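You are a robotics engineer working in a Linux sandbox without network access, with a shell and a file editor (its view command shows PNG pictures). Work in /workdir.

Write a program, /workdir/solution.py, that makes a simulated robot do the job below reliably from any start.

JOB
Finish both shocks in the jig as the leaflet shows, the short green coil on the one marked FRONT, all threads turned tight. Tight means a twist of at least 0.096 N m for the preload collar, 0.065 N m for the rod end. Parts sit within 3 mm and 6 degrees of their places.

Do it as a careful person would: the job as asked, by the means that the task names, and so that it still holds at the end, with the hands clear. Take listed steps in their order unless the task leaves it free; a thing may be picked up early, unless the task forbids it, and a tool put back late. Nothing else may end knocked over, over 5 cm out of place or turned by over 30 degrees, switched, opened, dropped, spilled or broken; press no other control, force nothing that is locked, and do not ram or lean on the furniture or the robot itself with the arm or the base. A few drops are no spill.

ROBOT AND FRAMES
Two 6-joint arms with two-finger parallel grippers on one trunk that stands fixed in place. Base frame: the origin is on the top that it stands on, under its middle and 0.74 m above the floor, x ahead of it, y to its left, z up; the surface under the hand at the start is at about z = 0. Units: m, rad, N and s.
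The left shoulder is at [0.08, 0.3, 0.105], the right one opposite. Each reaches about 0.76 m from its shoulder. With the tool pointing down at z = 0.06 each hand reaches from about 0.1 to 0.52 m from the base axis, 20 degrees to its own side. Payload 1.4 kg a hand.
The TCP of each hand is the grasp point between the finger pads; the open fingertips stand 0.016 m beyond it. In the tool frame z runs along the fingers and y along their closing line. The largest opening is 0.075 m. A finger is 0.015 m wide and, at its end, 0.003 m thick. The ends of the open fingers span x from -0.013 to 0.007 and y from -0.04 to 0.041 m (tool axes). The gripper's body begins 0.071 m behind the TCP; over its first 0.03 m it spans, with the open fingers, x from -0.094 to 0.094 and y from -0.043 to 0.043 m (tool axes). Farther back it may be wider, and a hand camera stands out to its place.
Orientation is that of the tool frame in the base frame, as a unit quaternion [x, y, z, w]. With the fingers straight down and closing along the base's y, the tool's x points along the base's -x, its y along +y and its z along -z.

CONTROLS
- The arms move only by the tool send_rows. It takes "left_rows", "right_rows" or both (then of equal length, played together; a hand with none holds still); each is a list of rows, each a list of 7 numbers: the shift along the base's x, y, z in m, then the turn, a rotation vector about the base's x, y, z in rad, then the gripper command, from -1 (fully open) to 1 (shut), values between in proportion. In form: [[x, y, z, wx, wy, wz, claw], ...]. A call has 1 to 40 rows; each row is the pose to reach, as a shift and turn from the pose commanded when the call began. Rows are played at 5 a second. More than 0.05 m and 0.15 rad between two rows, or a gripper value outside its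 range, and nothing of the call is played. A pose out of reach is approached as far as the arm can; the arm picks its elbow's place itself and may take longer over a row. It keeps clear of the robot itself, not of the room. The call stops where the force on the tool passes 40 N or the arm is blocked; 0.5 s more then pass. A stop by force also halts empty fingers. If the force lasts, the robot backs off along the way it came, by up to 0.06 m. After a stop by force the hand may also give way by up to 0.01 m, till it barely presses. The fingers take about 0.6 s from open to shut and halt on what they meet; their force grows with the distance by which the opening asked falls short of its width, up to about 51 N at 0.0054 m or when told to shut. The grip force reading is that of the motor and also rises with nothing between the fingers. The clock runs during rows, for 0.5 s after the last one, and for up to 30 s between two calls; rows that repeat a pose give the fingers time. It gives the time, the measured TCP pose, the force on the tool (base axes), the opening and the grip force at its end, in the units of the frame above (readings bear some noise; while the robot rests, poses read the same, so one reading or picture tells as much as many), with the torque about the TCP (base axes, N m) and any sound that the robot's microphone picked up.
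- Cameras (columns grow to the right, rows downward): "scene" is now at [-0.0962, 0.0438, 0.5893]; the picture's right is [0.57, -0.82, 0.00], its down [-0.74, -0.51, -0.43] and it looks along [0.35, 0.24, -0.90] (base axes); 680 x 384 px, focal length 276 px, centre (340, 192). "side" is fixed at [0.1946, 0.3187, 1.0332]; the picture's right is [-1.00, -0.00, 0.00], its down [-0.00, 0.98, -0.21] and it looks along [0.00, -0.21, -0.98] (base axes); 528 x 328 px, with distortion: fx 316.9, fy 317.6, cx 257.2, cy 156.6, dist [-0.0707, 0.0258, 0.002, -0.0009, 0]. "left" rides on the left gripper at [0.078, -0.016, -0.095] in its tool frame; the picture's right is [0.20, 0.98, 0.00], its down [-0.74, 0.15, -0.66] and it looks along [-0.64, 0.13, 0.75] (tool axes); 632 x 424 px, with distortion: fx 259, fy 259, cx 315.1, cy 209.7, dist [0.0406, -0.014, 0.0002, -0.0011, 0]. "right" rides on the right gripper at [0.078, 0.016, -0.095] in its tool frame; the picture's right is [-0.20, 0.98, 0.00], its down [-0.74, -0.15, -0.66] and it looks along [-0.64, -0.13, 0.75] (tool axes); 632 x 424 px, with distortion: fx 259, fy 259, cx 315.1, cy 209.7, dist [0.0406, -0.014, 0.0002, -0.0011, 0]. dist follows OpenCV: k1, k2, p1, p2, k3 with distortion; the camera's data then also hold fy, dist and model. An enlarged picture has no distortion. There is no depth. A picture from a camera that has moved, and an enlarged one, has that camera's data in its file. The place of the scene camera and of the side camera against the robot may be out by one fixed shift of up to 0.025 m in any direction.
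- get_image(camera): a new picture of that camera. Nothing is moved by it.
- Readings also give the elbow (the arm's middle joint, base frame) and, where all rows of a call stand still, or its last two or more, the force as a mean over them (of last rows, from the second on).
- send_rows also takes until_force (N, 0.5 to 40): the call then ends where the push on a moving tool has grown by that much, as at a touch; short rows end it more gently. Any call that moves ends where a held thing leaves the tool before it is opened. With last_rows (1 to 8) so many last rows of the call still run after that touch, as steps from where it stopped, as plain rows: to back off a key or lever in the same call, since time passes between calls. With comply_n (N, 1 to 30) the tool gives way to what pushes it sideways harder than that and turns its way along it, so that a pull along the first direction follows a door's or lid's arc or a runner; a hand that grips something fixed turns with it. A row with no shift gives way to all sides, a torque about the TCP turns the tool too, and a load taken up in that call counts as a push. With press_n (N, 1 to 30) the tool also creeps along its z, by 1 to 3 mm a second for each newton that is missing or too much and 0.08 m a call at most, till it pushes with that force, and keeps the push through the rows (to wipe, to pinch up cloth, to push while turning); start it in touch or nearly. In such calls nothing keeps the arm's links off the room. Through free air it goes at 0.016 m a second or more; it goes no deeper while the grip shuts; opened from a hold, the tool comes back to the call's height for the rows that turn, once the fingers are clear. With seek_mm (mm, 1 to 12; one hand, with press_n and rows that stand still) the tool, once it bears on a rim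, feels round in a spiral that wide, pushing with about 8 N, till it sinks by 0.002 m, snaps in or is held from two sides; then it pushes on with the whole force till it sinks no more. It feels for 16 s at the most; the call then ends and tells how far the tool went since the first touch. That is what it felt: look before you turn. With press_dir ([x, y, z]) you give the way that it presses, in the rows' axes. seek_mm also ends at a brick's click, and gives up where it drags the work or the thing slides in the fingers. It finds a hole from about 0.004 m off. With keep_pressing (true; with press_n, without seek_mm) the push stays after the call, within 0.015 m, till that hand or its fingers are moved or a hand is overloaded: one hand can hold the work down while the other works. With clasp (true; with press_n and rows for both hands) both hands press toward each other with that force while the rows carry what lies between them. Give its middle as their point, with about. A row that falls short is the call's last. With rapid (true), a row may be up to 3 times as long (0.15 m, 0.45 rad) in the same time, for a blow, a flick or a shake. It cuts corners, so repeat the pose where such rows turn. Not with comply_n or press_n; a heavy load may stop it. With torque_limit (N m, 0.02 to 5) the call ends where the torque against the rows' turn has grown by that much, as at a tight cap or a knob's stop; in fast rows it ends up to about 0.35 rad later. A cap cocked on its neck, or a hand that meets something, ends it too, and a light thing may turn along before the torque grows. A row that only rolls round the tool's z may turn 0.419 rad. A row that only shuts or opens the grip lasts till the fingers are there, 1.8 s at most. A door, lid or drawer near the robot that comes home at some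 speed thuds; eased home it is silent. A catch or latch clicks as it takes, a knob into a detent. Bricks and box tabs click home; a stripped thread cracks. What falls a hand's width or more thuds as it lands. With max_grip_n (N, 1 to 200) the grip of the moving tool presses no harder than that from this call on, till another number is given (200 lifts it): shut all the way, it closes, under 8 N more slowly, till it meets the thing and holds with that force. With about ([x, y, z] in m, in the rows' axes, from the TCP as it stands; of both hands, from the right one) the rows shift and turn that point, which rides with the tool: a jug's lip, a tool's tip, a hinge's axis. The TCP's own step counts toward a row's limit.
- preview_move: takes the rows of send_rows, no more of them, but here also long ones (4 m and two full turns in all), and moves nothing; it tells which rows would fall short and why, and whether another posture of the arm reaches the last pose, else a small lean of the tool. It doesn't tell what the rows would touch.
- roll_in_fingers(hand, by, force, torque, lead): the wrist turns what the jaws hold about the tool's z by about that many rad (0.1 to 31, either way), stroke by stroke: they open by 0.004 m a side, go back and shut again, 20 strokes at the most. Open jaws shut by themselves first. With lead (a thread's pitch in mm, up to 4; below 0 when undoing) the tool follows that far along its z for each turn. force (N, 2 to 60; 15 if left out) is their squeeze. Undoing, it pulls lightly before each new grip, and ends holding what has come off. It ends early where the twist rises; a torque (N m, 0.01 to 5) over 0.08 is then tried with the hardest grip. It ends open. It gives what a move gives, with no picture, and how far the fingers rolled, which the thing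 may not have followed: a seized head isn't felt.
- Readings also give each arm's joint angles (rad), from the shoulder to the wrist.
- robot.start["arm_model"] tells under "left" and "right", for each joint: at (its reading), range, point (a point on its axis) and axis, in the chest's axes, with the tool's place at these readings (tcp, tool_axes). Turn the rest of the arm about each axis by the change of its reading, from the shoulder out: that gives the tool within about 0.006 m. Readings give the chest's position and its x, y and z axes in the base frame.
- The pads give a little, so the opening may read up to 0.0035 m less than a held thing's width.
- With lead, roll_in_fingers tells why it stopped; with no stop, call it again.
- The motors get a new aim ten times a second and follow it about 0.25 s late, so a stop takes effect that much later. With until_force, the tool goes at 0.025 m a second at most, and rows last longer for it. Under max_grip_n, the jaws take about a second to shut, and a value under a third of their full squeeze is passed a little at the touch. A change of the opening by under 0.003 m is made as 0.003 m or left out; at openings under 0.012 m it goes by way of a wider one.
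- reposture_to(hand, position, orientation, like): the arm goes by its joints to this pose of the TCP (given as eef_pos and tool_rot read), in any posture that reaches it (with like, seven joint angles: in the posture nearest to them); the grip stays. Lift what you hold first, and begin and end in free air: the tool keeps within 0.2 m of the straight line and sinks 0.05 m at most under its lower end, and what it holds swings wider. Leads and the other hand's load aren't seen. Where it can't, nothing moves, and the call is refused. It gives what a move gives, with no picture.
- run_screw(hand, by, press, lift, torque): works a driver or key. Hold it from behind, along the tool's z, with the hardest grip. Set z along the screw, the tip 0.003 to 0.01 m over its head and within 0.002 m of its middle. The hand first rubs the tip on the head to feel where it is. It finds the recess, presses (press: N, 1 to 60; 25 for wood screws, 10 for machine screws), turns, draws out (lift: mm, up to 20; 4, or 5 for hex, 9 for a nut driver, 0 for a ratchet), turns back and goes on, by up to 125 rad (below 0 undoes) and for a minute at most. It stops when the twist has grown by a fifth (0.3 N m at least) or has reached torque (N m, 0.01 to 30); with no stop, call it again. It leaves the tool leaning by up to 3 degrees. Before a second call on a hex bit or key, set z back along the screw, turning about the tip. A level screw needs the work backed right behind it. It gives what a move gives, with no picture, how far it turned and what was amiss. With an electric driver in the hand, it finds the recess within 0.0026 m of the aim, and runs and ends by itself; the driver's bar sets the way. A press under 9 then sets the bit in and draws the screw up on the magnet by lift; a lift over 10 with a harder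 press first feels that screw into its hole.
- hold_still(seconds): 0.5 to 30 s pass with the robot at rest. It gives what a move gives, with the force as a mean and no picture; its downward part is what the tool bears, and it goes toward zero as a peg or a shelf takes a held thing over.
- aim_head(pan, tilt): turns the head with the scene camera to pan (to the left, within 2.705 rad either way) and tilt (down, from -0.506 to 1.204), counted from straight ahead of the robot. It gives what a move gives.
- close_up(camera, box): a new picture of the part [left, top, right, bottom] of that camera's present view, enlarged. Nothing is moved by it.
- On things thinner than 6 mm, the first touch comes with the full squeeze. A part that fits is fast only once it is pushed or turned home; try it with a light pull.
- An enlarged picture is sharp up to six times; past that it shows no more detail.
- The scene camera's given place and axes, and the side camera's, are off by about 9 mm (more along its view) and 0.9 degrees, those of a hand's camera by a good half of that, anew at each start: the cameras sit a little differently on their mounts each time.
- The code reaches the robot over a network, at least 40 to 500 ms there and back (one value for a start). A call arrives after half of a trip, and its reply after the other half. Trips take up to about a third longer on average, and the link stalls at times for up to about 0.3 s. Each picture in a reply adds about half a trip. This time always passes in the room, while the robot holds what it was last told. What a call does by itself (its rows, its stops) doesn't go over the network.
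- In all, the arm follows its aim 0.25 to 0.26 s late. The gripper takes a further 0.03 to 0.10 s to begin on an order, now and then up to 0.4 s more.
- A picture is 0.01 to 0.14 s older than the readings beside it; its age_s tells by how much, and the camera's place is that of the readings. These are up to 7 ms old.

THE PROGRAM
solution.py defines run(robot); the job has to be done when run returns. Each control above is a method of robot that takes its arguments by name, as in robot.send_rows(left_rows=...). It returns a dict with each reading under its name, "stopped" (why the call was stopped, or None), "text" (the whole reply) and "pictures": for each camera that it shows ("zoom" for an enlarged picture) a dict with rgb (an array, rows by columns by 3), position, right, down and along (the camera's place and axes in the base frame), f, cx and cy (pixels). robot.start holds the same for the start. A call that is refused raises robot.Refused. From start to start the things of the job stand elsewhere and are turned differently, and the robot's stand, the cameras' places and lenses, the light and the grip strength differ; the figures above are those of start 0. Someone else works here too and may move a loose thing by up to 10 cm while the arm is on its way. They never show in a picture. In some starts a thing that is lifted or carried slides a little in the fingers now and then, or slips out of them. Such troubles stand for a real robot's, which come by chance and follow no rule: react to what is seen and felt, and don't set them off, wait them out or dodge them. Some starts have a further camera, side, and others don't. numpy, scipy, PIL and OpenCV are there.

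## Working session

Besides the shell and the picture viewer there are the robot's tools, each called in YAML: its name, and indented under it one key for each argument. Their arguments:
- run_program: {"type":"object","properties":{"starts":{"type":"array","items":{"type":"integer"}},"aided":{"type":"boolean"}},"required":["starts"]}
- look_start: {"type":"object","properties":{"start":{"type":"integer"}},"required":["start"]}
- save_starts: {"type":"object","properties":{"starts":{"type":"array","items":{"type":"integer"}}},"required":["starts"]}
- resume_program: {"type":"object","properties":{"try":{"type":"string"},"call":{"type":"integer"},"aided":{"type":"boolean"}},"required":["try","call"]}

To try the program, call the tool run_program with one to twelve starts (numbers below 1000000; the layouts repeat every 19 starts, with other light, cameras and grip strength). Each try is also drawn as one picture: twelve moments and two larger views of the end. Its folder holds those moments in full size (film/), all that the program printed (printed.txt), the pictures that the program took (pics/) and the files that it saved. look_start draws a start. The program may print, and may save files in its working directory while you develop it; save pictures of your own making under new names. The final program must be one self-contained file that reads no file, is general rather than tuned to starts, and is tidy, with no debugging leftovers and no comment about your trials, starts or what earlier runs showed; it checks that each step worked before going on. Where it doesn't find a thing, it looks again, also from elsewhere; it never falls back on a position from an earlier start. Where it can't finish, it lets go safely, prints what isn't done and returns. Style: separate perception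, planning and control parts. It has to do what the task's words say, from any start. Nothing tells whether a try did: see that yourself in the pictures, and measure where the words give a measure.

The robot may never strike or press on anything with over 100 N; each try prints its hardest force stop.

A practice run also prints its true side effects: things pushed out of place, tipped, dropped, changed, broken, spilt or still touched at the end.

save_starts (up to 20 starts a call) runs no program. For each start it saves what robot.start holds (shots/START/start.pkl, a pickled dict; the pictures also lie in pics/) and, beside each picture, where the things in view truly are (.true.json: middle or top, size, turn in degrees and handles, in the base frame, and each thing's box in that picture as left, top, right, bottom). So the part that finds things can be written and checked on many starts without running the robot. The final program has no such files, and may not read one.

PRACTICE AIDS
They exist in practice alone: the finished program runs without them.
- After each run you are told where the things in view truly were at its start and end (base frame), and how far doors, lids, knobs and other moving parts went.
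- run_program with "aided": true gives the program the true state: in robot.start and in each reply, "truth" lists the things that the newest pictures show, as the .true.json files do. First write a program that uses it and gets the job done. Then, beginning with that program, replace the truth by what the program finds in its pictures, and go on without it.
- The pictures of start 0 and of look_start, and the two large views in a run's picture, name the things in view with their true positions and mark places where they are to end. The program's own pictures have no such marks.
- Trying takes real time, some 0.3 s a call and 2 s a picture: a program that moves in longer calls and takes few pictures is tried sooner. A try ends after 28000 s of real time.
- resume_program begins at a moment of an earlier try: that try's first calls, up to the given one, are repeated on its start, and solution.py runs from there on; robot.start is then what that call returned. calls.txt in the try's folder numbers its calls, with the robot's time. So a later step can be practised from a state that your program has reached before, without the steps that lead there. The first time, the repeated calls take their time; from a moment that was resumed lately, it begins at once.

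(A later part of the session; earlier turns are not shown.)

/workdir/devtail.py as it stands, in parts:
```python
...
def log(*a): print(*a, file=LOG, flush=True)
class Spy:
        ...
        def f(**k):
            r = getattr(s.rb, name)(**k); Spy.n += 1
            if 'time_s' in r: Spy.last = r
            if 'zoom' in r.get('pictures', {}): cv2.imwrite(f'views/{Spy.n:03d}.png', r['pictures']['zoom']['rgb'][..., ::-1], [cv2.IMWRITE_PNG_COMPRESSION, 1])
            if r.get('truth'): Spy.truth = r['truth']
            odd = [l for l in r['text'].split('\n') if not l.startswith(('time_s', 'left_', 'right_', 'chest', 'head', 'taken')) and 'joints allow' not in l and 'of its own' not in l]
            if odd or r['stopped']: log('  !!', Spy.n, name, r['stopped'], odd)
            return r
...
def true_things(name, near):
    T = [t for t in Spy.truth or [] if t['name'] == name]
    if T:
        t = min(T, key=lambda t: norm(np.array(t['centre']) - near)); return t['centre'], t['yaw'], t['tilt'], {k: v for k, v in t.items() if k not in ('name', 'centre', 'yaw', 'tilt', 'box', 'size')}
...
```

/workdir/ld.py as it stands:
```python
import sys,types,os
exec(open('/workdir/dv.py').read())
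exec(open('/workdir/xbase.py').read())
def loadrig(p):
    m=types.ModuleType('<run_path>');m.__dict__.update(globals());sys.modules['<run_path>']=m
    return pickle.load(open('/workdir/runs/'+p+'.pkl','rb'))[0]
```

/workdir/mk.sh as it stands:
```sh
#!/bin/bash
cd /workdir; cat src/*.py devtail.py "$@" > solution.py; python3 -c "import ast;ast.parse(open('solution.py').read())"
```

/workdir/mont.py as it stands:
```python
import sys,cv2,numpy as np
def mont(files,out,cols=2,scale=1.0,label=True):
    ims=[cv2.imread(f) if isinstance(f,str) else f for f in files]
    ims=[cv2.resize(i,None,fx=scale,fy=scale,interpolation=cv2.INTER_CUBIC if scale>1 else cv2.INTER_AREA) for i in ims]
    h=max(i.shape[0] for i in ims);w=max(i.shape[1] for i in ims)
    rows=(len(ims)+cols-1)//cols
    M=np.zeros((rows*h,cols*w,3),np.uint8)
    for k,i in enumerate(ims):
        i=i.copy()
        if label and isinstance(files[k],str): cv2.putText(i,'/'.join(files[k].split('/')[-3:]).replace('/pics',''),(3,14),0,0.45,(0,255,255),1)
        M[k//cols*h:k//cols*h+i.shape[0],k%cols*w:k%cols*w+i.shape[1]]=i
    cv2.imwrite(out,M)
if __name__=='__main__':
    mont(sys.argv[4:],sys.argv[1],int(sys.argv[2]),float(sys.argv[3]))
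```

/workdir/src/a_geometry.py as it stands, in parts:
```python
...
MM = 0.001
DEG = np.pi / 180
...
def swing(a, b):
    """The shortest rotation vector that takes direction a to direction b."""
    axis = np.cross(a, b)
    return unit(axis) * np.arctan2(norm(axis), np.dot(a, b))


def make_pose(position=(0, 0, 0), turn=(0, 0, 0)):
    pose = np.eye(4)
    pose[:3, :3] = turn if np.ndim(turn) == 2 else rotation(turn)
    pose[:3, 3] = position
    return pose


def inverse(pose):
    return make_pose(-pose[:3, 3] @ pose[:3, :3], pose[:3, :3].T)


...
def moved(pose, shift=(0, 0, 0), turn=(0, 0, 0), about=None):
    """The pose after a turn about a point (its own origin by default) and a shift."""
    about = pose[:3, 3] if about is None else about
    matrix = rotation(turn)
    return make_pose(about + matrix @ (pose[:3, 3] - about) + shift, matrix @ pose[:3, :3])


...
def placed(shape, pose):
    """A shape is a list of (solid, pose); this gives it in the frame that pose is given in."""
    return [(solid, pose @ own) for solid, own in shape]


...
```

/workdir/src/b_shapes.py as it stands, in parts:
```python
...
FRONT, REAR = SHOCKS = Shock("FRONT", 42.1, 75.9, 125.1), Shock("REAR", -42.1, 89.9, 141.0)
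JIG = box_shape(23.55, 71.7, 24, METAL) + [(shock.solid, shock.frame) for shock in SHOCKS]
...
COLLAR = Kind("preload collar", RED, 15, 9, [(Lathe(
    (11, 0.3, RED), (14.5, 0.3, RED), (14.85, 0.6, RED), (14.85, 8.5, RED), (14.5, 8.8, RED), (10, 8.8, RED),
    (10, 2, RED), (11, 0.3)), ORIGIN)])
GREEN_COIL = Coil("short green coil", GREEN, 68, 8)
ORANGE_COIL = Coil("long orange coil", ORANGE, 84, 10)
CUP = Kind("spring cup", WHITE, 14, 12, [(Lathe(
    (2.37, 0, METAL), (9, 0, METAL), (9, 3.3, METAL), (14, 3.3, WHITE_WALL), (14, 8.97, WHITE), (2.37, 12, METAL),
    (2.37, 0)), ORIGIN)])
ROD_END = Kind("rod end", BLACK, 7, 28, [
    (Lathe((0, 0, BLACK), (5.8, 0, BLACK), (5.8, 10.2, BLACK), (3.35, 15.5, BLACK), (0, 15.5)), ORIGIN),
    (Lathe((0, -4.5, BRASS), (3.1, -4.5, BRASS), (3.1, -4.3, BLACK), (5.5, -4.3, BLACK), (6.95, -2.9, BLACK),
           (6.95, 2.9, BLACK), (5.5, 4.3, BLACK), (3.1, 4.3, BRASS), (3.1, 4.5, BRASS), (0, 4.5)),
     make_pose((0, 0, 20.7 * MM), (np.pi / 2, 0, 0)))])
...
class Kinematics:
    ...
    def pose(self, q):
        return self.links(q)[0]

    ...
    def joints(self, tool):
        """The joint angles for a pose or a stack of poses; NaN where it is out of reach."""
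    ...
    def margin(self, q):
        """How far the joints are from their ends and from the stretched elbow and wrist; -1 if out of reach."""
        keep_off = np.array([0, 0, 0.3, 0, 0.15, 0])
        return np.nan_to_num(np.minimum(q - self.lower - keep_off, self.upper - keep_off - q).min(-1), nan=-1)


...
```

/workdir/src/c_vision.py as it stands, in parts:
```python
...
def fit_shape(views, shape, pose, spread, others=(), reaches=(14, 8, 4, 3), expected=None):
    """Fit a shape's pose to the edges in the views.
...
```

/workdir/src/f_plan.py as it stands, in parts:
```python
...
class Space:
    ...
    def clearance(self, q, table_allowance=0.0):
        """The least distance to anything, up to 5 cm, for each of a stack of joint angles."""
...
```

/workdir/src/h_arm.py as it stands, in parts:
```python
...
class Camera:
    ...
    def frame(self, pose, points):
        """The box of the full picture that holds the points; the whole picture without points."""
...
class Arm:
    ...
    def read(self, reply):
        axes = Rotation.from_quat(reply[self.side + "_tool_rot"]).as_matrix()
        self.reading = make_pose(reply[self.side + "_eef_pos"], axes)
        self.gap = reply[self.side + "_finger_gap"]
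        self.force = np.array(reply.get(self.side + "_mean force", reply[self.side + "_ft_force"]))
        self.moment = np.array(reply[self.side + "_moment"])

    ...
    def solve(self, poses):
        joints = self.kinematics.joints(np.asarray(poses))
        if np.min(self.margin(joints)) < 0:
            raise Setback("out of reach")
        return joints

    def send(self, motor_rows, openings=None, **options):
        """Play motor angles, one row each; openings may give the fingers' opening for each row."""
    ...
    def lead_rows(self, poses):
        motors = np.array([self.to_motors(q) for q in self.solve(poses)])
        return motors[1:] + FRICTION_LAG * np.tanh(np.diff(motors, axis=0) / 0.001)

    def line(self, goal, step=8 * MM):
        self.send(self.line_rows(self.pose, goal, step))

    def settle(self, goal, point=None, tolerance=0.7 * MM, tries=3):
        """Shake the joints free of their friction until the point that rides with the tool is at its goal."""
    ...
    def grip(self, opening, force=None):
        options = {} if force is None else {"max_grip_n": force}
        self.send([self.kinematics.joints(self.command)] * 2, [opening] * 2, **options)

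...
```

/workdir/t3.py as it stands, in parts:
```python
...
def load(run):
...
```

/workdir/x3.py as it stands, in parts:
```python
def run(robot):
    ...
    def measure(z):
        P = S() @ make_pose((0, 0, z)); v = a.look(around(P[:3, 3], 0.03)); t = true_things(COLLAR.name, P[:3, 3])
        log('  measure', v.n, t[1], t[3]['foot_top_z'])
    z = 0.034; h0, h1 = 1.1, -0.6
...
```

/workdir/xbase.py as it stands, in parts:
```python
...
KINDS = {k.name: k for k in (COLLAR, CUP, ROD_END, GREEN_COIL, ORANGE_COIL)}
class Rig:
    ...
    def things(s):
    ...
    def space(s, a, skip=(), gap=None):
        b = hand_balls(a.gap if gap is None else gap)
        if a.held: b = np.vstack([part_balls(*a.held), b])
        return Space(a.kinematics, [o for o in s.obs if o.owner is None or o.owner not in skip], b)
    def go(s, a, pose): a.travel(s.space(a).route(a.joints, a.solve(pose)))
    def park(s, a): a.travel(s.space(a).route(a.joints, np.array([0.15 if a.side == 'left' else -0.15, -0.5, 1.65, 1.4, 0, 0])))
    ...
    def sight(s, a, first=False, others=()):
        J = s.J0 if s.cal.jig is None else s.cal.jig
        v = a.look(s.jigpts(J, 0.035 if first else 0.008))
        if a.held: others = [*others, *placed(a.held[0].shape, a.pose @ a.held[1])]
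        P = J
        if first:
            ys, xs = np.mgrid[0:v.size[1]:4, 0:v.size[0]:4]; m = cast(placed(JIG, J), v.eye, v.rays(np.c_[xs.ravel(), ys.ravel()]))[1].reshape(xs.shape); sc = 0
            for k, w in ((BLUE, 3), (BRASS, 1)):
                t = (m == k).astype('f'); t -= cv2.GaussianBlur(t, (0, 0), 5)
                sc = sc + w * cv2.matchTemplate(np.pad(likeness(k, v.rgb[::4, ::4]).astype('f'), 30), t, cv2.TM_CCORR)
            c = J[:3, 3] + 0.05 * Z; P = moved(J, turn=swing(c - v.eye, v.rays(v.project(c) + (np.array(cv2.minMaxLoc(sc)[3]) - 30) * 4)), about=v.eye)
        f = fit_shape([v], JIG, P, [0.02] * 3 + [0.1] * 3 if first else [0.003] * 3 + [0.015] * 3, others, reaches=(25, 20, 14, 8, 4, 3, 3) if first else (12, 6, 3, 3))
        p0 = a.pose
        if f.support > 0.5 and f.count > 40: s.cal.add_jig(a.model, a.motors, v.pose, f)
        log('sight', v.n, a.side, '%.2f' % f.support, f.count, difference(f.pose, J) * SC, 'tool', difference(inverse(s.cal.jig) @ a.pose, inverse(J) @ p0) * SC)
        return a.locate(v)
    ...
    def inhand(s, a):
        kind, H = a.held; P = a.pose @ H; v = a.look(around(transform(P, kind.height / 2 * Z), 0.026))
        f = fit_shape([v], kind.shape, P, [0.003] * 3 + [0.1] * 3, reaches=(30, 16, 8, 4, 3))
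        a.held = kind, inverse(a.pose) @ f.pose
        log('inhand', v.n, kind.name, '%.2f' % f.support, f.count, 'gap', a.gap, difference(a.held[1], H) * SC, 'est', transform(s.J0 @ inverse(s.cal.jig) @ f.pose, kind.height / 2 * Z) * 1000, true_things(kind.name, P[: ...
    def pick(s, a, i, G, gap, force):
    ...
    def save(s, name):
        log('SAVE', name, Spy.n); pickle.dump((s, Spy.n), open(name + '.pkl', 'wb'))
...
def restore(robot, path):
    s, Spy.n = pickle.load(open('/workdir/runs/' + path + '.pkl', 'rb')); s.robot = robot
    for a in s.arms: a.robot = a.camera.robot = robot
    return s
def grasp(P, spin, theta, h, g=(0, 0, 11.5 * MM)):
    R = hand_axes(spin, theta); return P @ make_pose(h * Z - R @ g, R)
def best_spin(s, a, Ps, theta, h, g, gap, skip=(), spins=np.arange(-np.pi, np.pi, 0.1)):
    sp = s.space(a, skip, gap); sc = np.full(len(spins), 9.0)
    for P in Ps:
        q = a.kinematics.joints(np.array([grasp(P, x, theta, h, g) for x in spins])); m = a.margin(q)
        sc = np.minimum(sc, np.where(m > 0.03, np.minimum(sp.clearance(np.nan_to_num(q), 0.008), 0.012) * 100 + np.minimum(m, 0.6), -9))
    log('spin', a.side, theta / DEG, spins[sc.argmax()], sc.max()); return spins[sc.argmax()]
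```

View /workdir/v/a.jpg

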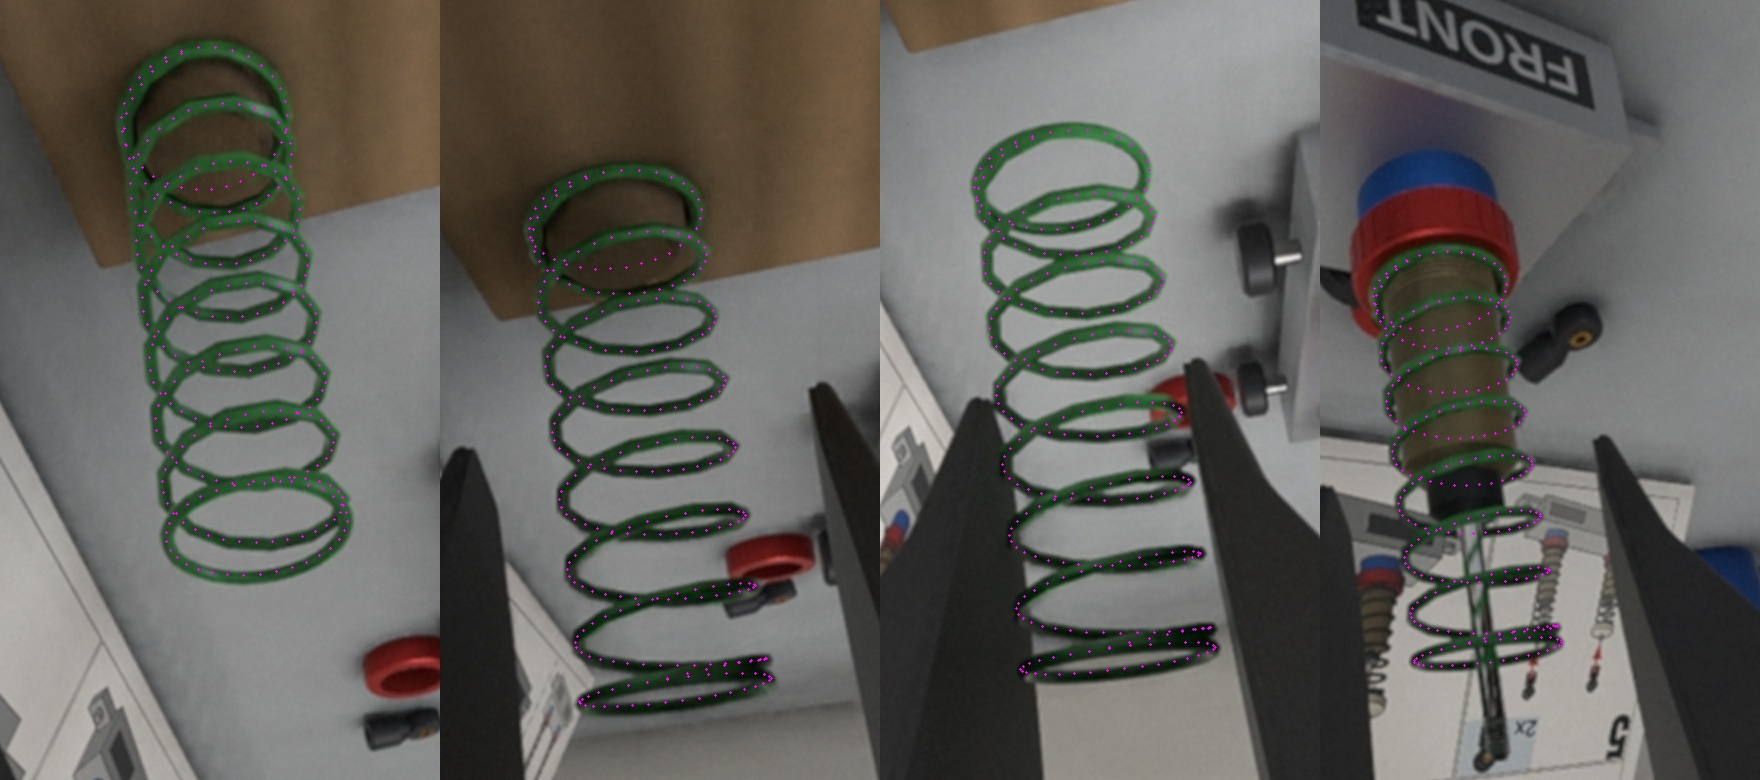

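```bash
cd /workdir && python3 - <<'E'
s=open('xbase.py').read()
s=s.replace("f = fit_shape([v], JIG, P, [0.02]","f = fit_shape([v], JIG + getattr(s, 'extra', []), P, [0.02]").replace("f.support > 0.5 and f.count > 40","f.support > 0.4 and f.count > 40")
open('xbase.py','w').write(s)
s=open('src/b_shapes.py').read()
s=s.replace('GREEN, 68, 8)','GREEN, 68, 7)')
open('src/b_shapes.py','w').write(s)
E
cat > x5.py <<'E'
def run(robot):
    robot = Spy(robot); s = restore(robot, '013_start1/cupheld'); l, a = s.arms
    s.extra = placed(COLLAR.shape, FRONT.frame @ make_pose((0, 0, 0.032)))
    S = lambda z: s.cal.jig @ FRONT.frame @ make_pose((0, 0, z))
    th, h, g = 20 * DEG, 6.6 * MM, np.array([0, 0, 12.5]) * MM; sp = 0.6
    def T(z, d=(0, 0, 0)):
        P = grasp(S(z), sp, th, h, g); P = moved(P, turn=swing((P @ a.held[1])[:3, 2], Z))
        return moved(P, S(z)[:3, 3] + d - (P @ a.held[1])[:3, 3])
    def at(tag): log(tag, Spy.n, ((a.pose @ a.held[1])[:3, 3] - S(0)[:3, 3]) * 1000, a.force, ((a.kinematics.joints(a.command) - a.motors) * 1000).round())
    def wig(z0, z1, k=1):
        a.send(a.lead_rows([T(z0 * MM + 0.002)] + [T(z * MM, k * r * MM * np.array([np.cos(t), np.sin(t), 0])) for t, r, z in zip(np.arange(12) * 1.2, (1, 1, 1, 1, 1.5, 2, 2, 2, 2, 1.5, 1, 0), np.linspace(z0, z1, 12))])); at('wiggle')
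    s.go(a, T(0.14)); s.sight(a); s.inhand(a); a.settle(T(0.129), tries=1); s.sight(a); a.settle(T(0.128)); at('above'); s.inhand(a); s.save('cupabove')
    a.send(a.lead_rows([T(z * MM) for z in (128, 126, 124, 122, 120)])); at('down')
    wig(120, 116, 0.6); s.inhand(a)
    if (a.pose @ a.held[1])[2, 3] > 0.123: return
    wig(114, 104, 0.4); s.inhand(a); a.grip(0.042); a.held = None
    a.line(moved(a.pose, -0.03 * a.pose[:3, 2] + 0.01 * Z)); s.extra += placed(CUP.shape, FRONT.frame @ make_pose((0, 0, 0.1057))); s.sight(a); log(true_things(CUP.name, S(0.1)[:3, 3])); s.park(a); s.save('cupdone')
    i = max((i for i, p in enumerate(s.parts) if p[0] is ROD_END), key=lambda i: s.parts[i][1][0, 3]); P = s.parts[i][1]
    for i, (k, P) in enumerate(s.parts):
        if k is ROD_END:
            for a in s.arms:
                for th in (-80, -65, -55, 65, 75, 90): best_spin(s, a, [P], th * DEG, 0.012, g, 0.026, [i], np.array([np.pi / 2, -np.pi / 2]))
E
./mk.sh xbase.py x5.py
```

```text
(no output)
```

resume_program:
  try: "013_start1"
  call: 197
  aided: true

```text
start 1: the program ran to its end; ended at 386 s after 18 calls; force stops 0; side effects: none; picture: runs/014_start1/film.png
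truly, at the start (base frame, m): short green coil middle [0.377, -0.14, 0.042], turned -88.0 degrees; spring cup middle [0.195, -0.195, 0.006], turned 68.0 degrees; long orange coil middle [0.23, 0.157, 0.05], turned -105.0 degrees; spring cup middle [0.301, -0.079, 0.013], turned -127.0 degrees; preload collar middle [0.359, 0.075, 0.005], turned 161.0 degrees; rod end middle [0.254, -0.021, 0.006], turned 89.0 degrees; preload collar middle [0.203, 0.018, 0.005], turned -18.0 degrees; rod end middle [0.364, 0.125, 0.006], turned -104.0 degrees; stripped gear middle [0.309, -0.335, 0.02], turned -90.0 degrees; gear board middle [0.265, -0.335, 0.011], turned -90.0 degrees; peg board middle [0.34, -0.168, 0.01], turned -88.0 degrees; new gear middle [0.221, -0.335, 0.02], turned -90.0 degrees; mug middle [0.57, 0.4, 0.048], turned 130.0 degrees; leaflet middle [0.529, -0.5, 0.133], turned -90.0 degrees; leaflet middle [0.536, 0.049, 0.133], turned -94.0 degrees; peg board middle [0.187, 0.14, 0.01], turned -105.0 degrees
truly, at the end (base frame, m): short green coil middle [0.305, 0.052, 0.075], turned -143.0 degrees; spring cup middle [0.305, 0.052, 0.112], turned 163.0 degrees; long orange coil middle [0.23, 0.157, 0.05], turned -105.0 degrees; spring cup middle [0.301, -0.079, 0.013], turned -127.0 degrees; preload collar middle [0.359, 0.075, 0.005], turned 161.0 degrees; rod end middle [0.254, -0.021, 0.006], turned 89.0 degrees; preload collar middle [0.305, 0.052, 0.037], turned -6.0 degrees; rod end middle [0.364, 0.125, 0.006], turned -104.0 degrees; stripped gear middle [0.309, -0.335, 0.02], turned -90.0 degrees; new gear middle [0.221, -0.335, 0.02], turned -90.0 degrees; gear board middle [0.265, -0.335, 0.011], turned -90.0 degrees; peg board middle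 [0.34, -0.168, 0.01], turned -88.0 degrees; peg board middle [0.187, 0.14, 0.01], turned -105.0 degrees; leaflet middle [0.529, -0.5, 0.133], turned -90.0 degrees; mug middle [0.57, 0.4, 0.048], turned 130.0 degrees; leaflet middle [0.536, 0.049, 0.133], turned -94.0 degrees
```

```bash
cd /workdir && cat runs/014_start1/log.txt | cut -c1-220 | sed 's/foot_top_z//'
```

```text
sight 199 right 0.50 115 [-0.44 -0.1  -0.92  0.09  0.12  0.32] tool [ 0.34  0.13  0.73  0.01 -0.12 -0.14]
inhand 200 spring cup 0.85 131 gap 0.0266 [-1.56 -1.61  1.98  3.19  2.27 -1.14] est [308.69  50.36 147.22] ([0.309, 0.05, 0.147], 162.0, 4, {'': [0.14, 0.154]})
sight 202 right 0.57 137 [ 0.92 -0.63  0.34  0.05 -0.07 -0.1 ] tool [-0.75  0.66 -0.36  0.01  0.1   0.15]
above 205 [  0.08   0.11 128.95] [0.4 1.1 1.6] [ 1.  0.  1. -0.  1.  1.]
inhand 206 spring cup 0.82 130 gap 0.0266 [-0.11  0.    0.15 -0.    0.33  0.05] est [304.96  52.38 134.76] ([0.304, 0.053, 0.135], 163.0, 1, {'': [0.129, 0.141]})
SAVE cupabove 206
down 207 [  0.23  -0.22 121.03] [0.6 2.2 1.5] [ 2.  0.  1. -3.  3.  2.]
wiggle 208 [ -0.31   0.38 115.19] [0.3 1.6 1.2] [ 1.  1. -3.  2. -2.  3.]
inhand 209 spring cup 0.92 147 gap 0.0266 [ 0.07 -0.04 -0.13  0.18  0.1  -0.11] est [304.57  52.6  121.22] ([0.305, 0.052, 0.121], 163.0, 0, {'': [0.115, 0.127]})
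wiggle 210 [ -0.86   0.6  106.47] [2.6 4.4 3.2] [-2.  4.  5. -6. -4.  2.]
inhand 211 spring cup 0.78 129 gap 0.0266 [ 0.02  0.05  0.02 -0.06  0.2  -0.02] est [304.44  52.56 112.39] ([0.305, 0.052, 0.112], 163.0, 0, {'': [0.106, 0.118]})
sight 214 right 0.62 195 [-0.81  0.26  0.8  -0.07  0.07 -0.12] tool [ 0.58 -0.29 -0.65 -0.03 -0.03  0.02]
([0.305, 0.052, 0.112], 163.0, 0, {'': [0.106, 0.118]})
SAVE cupdone 215
spin left -80.0 1.5707963267948966 -9.0
spin left -65.0 1.5707963267948966 -9.0
spin left -55.0 1.5707963267948966 -9.0
spin left 65.0 -1.5707963267948966 -1.4086378632801828
spin left 75.0 -1.5707963267948966 -1.0747254593299918
spin left 90.0 -1.5707963267948966 -1.8708353677067484
spin right -80.0 1.5707963267948966 -9.0
spin right -65.0 1.5707963267948966 -9.0
spin right -55.0 1.5707963267948966 -9.0
spin right 65.0 1.5707963267948966 -9.0
spin right 75.0 -1.5707963267948966 -1.121675532553128
spin right 90.0 -1.5707963267948966 -1.914254576272326
spin left -80.0 1.5707963267948966 -0.3720587271414111
spin left -65.0 1.5707963267948966 -1.153841807274244
spin left -55.0 1.5707963267948966 -2.2915229181284404
spin left 65.0 1.5707963267948966 -9.0
spin left 75.0 1.5707963267948966 -9.0
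spin left 90.0 1.5707963267948966 -9.0
spin right -80.0 1.5707963267948966 -9.0
spin right -65.0 1.5707963267948966 -1.2551601735425444
spin right -55.0 1.5707963267948966 -2.0762122067451756
spin right 65.0 -1.5707963267948966 -2.169491331424779
spin right 75.0 -1.5707963267948966 -1.0923358788850737
spin right 90.0 -1.5707963267948966 1.1607713745740686
```

```bash
cd /workdir
cat > t9.py <<'E'
exec(open('ld.py').read())
ths=np.array([-110,-100,-90,-80,-70,-60,-50,-10,0,10,20,30,40,60,70,80,90,100])
print('                 ',' '.join('%4d'%t for t in ths));seen=set()
for n in range(19):
    rb=types.SimpleNamespace(start=pickle.load(open(f'shots/{n}/start.pkl','rb')))
    import json
    T={}
    for f in glob.glob(f'shots/{n}/pics/*.true.json'):
        d=json.load(open(f));d=d if isinstance(d,list) else d.get('things',d)
        for t in d:T[t['name'],tuple(t['centre'])]=t
    rb.start['truth']=[t for t in T.values() if t['name'] not in KINDS]
    s=Rig(rb);s.things();key=tuple(s.J0[:2,3].round(3))
    if key in seen:continue
    seen.add(key)
    for k in SHOCKS:
      for a in s.arms:
        out=[]
        for th in ths:
            sp=s.space(a,[k],0.012);P=np.array([grasp(s.J0@k.frame@make_pose((0,0,k.tip+0.006)),x,th*DEG,0.012) for x in np.arange(0,6.28,0.1745)])
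            q=a.kinematics.joints(P);ok=a.margin(q)>0.08
            out.append((sp.clearance(q[ok])>0.012).sum() if ok.any() else 0)
        print('%.3f %5.2f'%key,k.name[0],a.side[0],' ',' '.join('%4d'%t for t in out))
E
python3 t9.py
```

```text
                  -110 -100  -90  -80  -70  -60  -50  -10    0   10   20   30   40   60   70   80   90  100
0.305  0.11 F l      0    0    0    0    5    7    7    8   18   19   17   17   15   14   10    2    0    0
0.305  0.11 F r      0    0    0    0    1    1    2    0    0    0    0    8   12   14   13    9    3    0
0.305  0.11 R l      0    0    0    0    2    3    6    3    0   12   14   15   15   14   14    5    0    0
0.305  0.11 R r      0    0    0    0    1    2    4    0    0    0    8   12   14   14   14   11    9    4
0.305  0.01 F l      0    0    0    0    4    6    6    4    0   16   16   16   16   14   14    4    1    0
0.305  0.01 F r      0    0    0    0    0    0    5    0    0    0   12   14   14   14   14   10    4    0
0.305  0.01 R l      0    0    0    0    0    1    5    0    0    0   11   14   14   14   14   11    7    0
0.305  0.01 R r      0    0    0    0    4    5    5    2    0    8   14   15   15   14   14    8    2    0
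0.255  0.06 F l      0    0    0    0    3    3    5    9   24   18   18   16   16   14    8    0    0    0
0.255  0.06 F r      0    0    0    0    1    1    2    0    0    0   10   14   14   11   10    7    2    0
0.255  0.06 R l      0    0    0    0    0    1    3    2    0   11   14   16   16   14   12    5    0    0
0.255  0.06 R r      0    0    0    0    2    3    3    2    0    5   13   15   15   13   11    9    1    0
0.255  0.01 F l      0    0    0    0    3    3    4    7    8   17   17   17   16   15   13    2    0    0
0.255  0.01 F r      0    0    0    0    1    1    2    2    0    5   14   15   15   12   11    7    0    0
0.255  0.01 R l      0    0    0    0    1    2    3    2    0    0   13   15   15   12   12    9    3    0
0.255  0.01 R r      0    0    0    0    2    2    4    3    0   12   15   15   15   14   12    4    0    0
0.305 -0.09 F l      0    0    0    0    0    1    4    0    0    0   12   14   14   14   13   12    8    0
0.305 -0.09 F r      0    0    0    0    2    3    4    5    0   15   16   16   16   14   14    4    0    0
0.305 -0.09 R l      0    0    0    0    0    1    2    0    0    0    0    9   11   13   13   10    9    3
0.305 -0.09 R r      0    0    0    0    6    6    7    5    0   14   16   16   15   14   13    3    0    0
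0.305 -0.04 F l      0    0    0    0    2    4    5    4    0   11   15   15   15   15   15   10    2    0
0.305 -0.04 F r      0    0    0    0    0    1    4    4    0    9   15   15   15   15   15   10    2    0
0.305 -0.04 R l      0    0    0    0    0    2    3    0    0    0    7   12   13   14   14   11    9    3
0.305 -0.04 R r      0    0    0    0    5    6    6    4    0   12   15   15   15   14   13    5    0    0
```

```bash
cd /workdir && cat > x6.py <<'E'
def run(robot):
    robot = Spy(robot); s = restore(robot, '014_start1/cupdone'); l, a = s.arms
    S = lambda z: s.cal.jig @ FRONT.frame @ make_pose((0, 0, z))
    i = min((i for i, p in enumerate(s.parts) if p[0] is ROD_END), key=lambda i: s.parts[i][1][0, 3])
    h, g = 7 * MM, np.array([0, 0, 11.5]) * MM
    s.pick(a, i, lambda P: grasp(P, -np.pi / 2, 90 * DEG, h, g), 0.026, 25); s.save('rodheld')
    th = 72 * DEG; best = (-9,)
    for x in (0.14, 0.17, 0.2):
        for y in (-0.06, -0.1, -0.14):
            for yaw in np.arange(12) * np.pi / 6:
                P = make_pose((x, y, 0.0065), yaw * Z) @ make_pose(turn=98 * DEG * X) @ make_pose((0, 0, -0.014))
                q = a.kinematics.joints(np.array([P @ inverse(a.held[1]), grasp(P, -np.pi / 2, th, h, g)])); m = a.margin(q).min()
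                if m > 0.1:
                    sc = min(s.space(a).clearance(q, 0.015).min(), 0.015) * 100 + min(m, 0.5)
                    if sc > best[0]: best = sc, P
    log(best); P = best[1]; D = P @ inverse(a.held[1])
    s.go(a, moved(D, 0.03 * Z)); a.settle(moved(D, 0.001 * Z), tries=1); a.grip(0.03); a.held = None; a.line(moved(D, 0.04 * Z))
    s.parts[i] = ROD_END, P; s.save('relayed')
    s.pick(a, i, lambda P: grasp(P, -np.pi / 2, th, h, g), 0.026, 40); s.save('rodheld2')
    sp = best_spin(s, a, [S(0.135), S(0.115)], th, h, g, 0.03, [FRONT])
    def T(z, d=(0, 0, 0)):
        P = grasp(S(z), sp, th, h, g); P = moved(P, turn=swing((P @ a.held[1])[:3, 2], Z))
        return moved(P, S(z)[:3, 3] + d - (P @ a.held[1])[:3, 3])
    def at(tag): log(tag, Spy.n, ((a.pose @ a.held[1])[:3, 3] - S(0)[:3, 3]) * 1000, a.force, ((a.kinematics.joints(a.command) - a.motors) * 1000).round())
    def wig(z0, z1, k=1):
        a.send(a.lead_rows([T(z0 * MM + 0.002)] + [T(z * MM, k * r * MM * np.array([np.cos(t), np.sin(t), 0])) for t, r, z in zip(np.arange(12) * 1.2, (1, 1, 1, 1, 1.5, 2, 2, 2, 2, 1.5, 1, 0), np.linspace(z0, z1, 12))])); at('wiggle')
    s.go(a, T(0.145)); s.sight(a); s.inhand(a); a.settle(T(0.13), tries=1); s.sight(a); a.settle(T(0.128)); at('above'); s.inhand(a); s.sp = sp; s.save('rodabove')
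    a.send(a.lead_rows([T(z * MM) for z in (128, 126, 124, 122, 120)])); at('down'); s.inhand(a)
    wig(120, 118, 1); s.inhand(a); s.save('rodon')
E
./mk.sh xbase.py x6.py
```

```text
(no output)
```

resume_program:
  try: "014_start1"
  call: 215
  aided: true

```text
start 1: the program crashed; ended at 396 s after 5 calls; force stops 1, the hardest at 42 N; side effects: none; picture: runs/015_start1/film.png
truly, at the start (base frame, m): short green coil middle [0.377, -0.14, 0.042], turned -88.0 degrees; spring cup middle [0.195, -0.195, 0.006], turned 68.0 degrees; long orange coil middle [0.23, 0.157, 0.05], turned -105.0 degrees; spring cup middle [0.301, -0.079, 0.013], turned -127.0 degrees; preload collar middle [0.359, 0.075, 0.005], turned 161.0 degrees; rod end middle [0.254, -0.021, 0.006], turned 89.0 degrees; preload collar middle [0.203, 0.018, 0.005], turned -18.0 degrees; rod end middle [0.364, 0.125, 0.006], turned -104.0 degrees; stripped gear middle [0.309, -0.335, 0.02], turned -90.0 degrees; gear board middle [0.265, -0.335, 0.011], turned -90.0 degrees; peg board middle [0.34, -0.168, 0.01], turned -88.0 degrees; new gear middle [0.221, -0.335, 0.02], turned -90.0 degrees; mug middle [0.57, 0.4, 0.048], turned 130.0 degrees; leaflet middle [0.529, -0.5, 0.133], turned -90.0 degrees; leaflet middle [0.536, 0.049, 0.133], turned -94.0 degrees; peg board middle [0.187, 0.14, 0.01], turned -105.0 degrees
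truly, at the end (base frame, m): short green coil middle [0.305, 0.052, 0.075], turned -143.0 degrees; spring cup middle [0.305, 0.052, 0.112], turned 163.0 degrees; long orange coil middle [0.23, 0.157, 0.05], turned -105.0 degrees; spring cup middle [0.301, -0.079, 0.013], turned -127.0 degrees; preload collar middle [0.359, 0.075, 0.005], turned 161.0 degrees; rod end middle [0.254, -0.021, 0.006], turned 89.0 degrees; preload collar middle [0.305, 0.052, 0.037], turned -6.0 degrees; rod end middle [0.364, 0.125, 0.006], turned -104.0 degrees; peg board middle [0.187, 0.14, 0.01], turned -105.0 degrees; peg board middle [0.34, -0.168, 0.01], turned -88.0 degrees; leaflet middle [0.536, 0.049, 0.133], turned -94.0 degrees; new gear middle [0.221, -0.335, 0.02], turned -90.0 degrees; gear board middle [0.265, -0.335, 0.011], turned -90.0 degrees; stripped gear middle [0.309, -0.335, 0.02], turned -90.0 degrees; mug middle [0.57, 0.4, 0.048], turned 130.0 degrees
Traceback (most recent call last):
  File "solution.py", line 1077, in run
    s.pick(a, i, lambda P: grasp(P, -np.pi / 2, 90 * DEG, h, g), 0.026, 25); s.save('rodheld')
    ~~~~~~^^^^^^^^^^^^^^^^^^^^^^^^^^^^^^^^^^^^^^^^^^^^^^^^^^^^^^^^^^^^^^^^^
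  File "solution.py", line 1052, in pick
    a.settle(G(P)); log('at grasp', difference(G(P), a.pose) * SC)
    ~~~~~~~~^^^^^^
  File "solution.py", line 914, in settle
    self.send(np.vstack([approach, motors + 2.2 * np.outer(DITHER, FRICTION_LAG * (1, 1, -1, 1, -1, 1))]))
    ~~~~~~~~~^^^^^^^^^^^^^^^^^^^^^^^^^^^^^^^^^^^^^^^^^^^^^^^^^^^^^^^^^^^^^^^^^^^^^^^^^^^^^^^^^^^^^^^^^^^^^
  File "solution.py", line 873, in send
    raise Setback(f"the {self.side} arm was held up: {reply['stopped'] or 'out of reach'}")
<run_path>.Setback: the right arm was held up: stopped in row 10 (right hand): the force on the tool passed its limit at 42 N (the readings are from after the stop); the commanded pose is now the measured one
```

```bash
cd /workdir && cat runs/015_start1/log.txt | cut -c1-220 | sed 's/foot_top_z//'; python3 mont.py v/a.jpg 4 0.7 $(ls runs/015_start1/views/*.png | tail -12)
```

```text
part  217 rod end 0.93 114 [-3.55  0.93 -0.4  -0.2   0.43  0.25]
part  219 rod end 0.93 114 [ 0.8  -0.74 -0.65 -0.03  0.59 -0.2 ]
  !! 220 send_rows stopped in row 10 (right hand): the force on the tool passed its limit at 42 N (the readings are from after the stop); the commanded pose is now the measured one ['stops so far: 1, the hardest at 42 N'
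```

View /workdir/v/a.jpg

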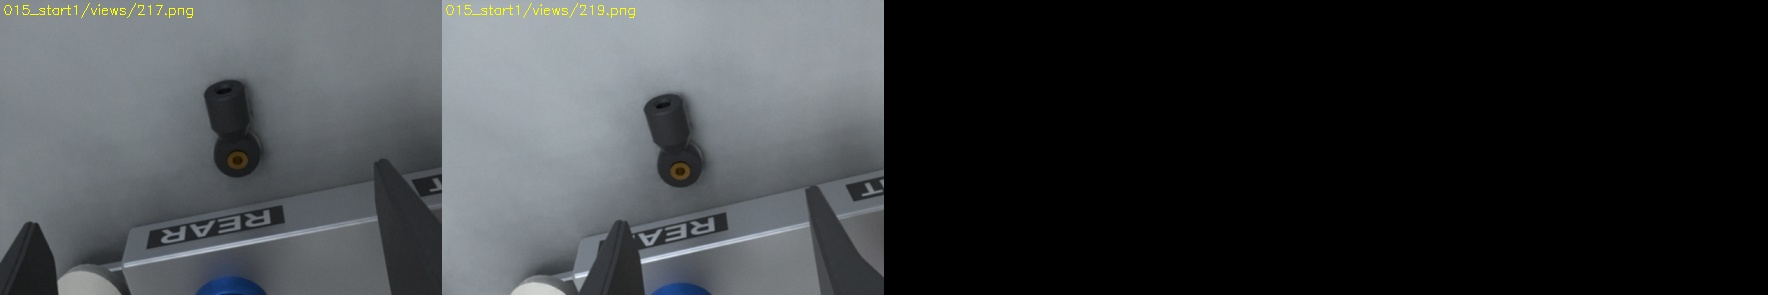

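```bash
cd /workdir && python3 - <<'E'
s=open('x6.py').read()
s=s.replace("i = min((i for i, p in enumerate(s.parts) if p[0] is ROD_END)","i = max((i for i, p in enumerate(s.parts) if p[0] is ROD_END)")
s=s.replace("    s.pick(a, i, lambda P: grasp(P, -np.pi / 2, 90 * DEG, h, g), 0.026, 25)","    assert s.space(a, [i], 0.026).clearance(a.solve(grasp(s.parts[i][1], -np.pi / 2, 90 * DEG, h, g))[None], 0.01) > 0.002\n    s.pick(a, i, lambda P: grasp(P, -np.pi / 2, 90 * DEG, h, g), 0.026, 25)")
open('x6.py','w').write(s)
E
./mk.sh xbase.py x6.py
```

```text
(no output)
```

resume_program:
  try: "014_start1"
  call: 215
  aided: true

```text
start 1: the program crashed; ended at 386 s after 0 calls; force stops 0; side effects: none; picture: runs/016_start1/film.png
truly, at the start (base frame, m): short green coil middle [0.377, -0.14, 0.042], turned -88.0 degrees; spring cup middle [0.195, -0.195, 0.006], turned 68.0 degrees; long orange coil middle [0.23, 0.157, 0.05], turned -105.0 degrees; spring cup middle [0.301, -0.079, 0.013], turned -127.0 degrees; preload collar middle [0.359, 0.075, 0.005], turned 161.0 degrees; rod end middle [0.254, -0.021, 0.006], turned 89.0 degrees; preload collar middle [0.203, 0.018, 0.005], turned -18.0 degrees; rod end middle [0.364, 0.125, 0.006], turned -104.0 degrees; stripped gear middle [0.309, -0.335, 0.02], turned -90.0 degrees; gear board middle [0.265, -0.335, 0.011], turned -90.0 degrees; peg board middle [0.34, -0.168, 0.01], turned -88.0 degrees; new gear middle [0.221, -0.335, 0.02], turned -90.0 degrees; mug middle [0.57, 0.4, 0.048], turned 130.0 degrees; leaflet middle [0.529, -0.5, 0.133], turned -90.0 degrees; leaflet middle [0.536, 0.049, 0.133], turned -94.0 degrees; peg board middle [0.187, 0.14, 0.01], turned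 -105.0 degrees
truly, at the end (base frame, m): long orange coil middle [0.23, 0.157, 0.05], turned -105.0 degrees; spring cup middle [0.301, -0.079, 0.013], turned -127.0 degrees; rod end middle [0.254, -0.021, 0.006], turned 89.0 degrees; rod end middle [0.364, 0.125, 0.006], turned -104.0 degrees; stripped gear middle [0.309, -0.335, 0.02], turned -90.0 degrees; new gear middle [0.221, -0.335, 0.02], turned -90.0 degrees; gear board middle [0.265, -0.335, 0.011], turned -90.0 degrees; peg board middle [0.34, -0.168, 0.01], turned -88.0 degrees; peg board middle [0.187, 0.14, 0.01], turned -105.0 degrees; leaflet middle [0.529, -0.5, 0.133], turned -90.0 degrees; mug middle [0.57, 0.4, 0.048], turned 130.0 degrees; leaflet middle [0.536, 0.049, 0.133], turned -94.0 degrees; scrap tray middle [0.332, -0.67, 0.012], turned -90.0 degrees; clutch board middle [0.205, -0.705, 0.011], turned -90.0 degrees
Traceback (most recent call last):
  File "solution.py", line 1078, in run
    s.pick(a, i, lambda P: grasp(P, -np.pi / 2, 90 * DEG, h, g), 0.026, 25); s.save('rodheld')
    ~~~~~~^^^^^^^^^^^^^^^^^^^^^^^^^^^^^^^^^^^^^^^^^^^^^^^^^^^^^^^^^^^^^^^^^
  File "solution.py", line 1050, in pick
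    s.go(a, moved(G(P), 0.05 * Z)); P = s.fit_part(a, kind, P); a.opening = gap
    ~~~~^^^^^^^^^^^^^^^^^^^^^^^^^^
  File "solution.py", line 1001, in go
    def go(s, a, pose): a.travel(s.space(a).route(a.joints, a.solve(pose)))
                                                            ~~~~~~~^^^^^^
  File "solution.py", line 854, in solve
    raise Setback("out of reach")
<run_path>.Setback: out of reach
```

```bash
cd /workdir && cat runs/016_start1/log.txt | cut -c1-220 | sed 's/foot_top_z//'; python3 mont.py v/a.jpg 4 0.7 $(ls runs/016_start1/views/*.png | tail -12)
```

```text
ls: cannot access 'runs/016_start1/views/*.png': No such file or directory
Traceback (most recent call last):
  File "/workdir/mont.py", line 14, in <module>
    mont(sys.argv[4:],sys.argv[1],int(sys.argv[2]),float(sys.argv[3]))
    ~~~~^^^^^^^^^^^^^^^^^^^^^^^^^^^^^^^^^^^^^^^^^^^^^^^^^^^^^^^^^^^^^^
  File "/workdir/mont.py", line 5, in mont
    h=max(i.shape[0] for i in ims);w=max(i.shape[1] for i in ims)
ValueError: max() iterable argument is empty
```

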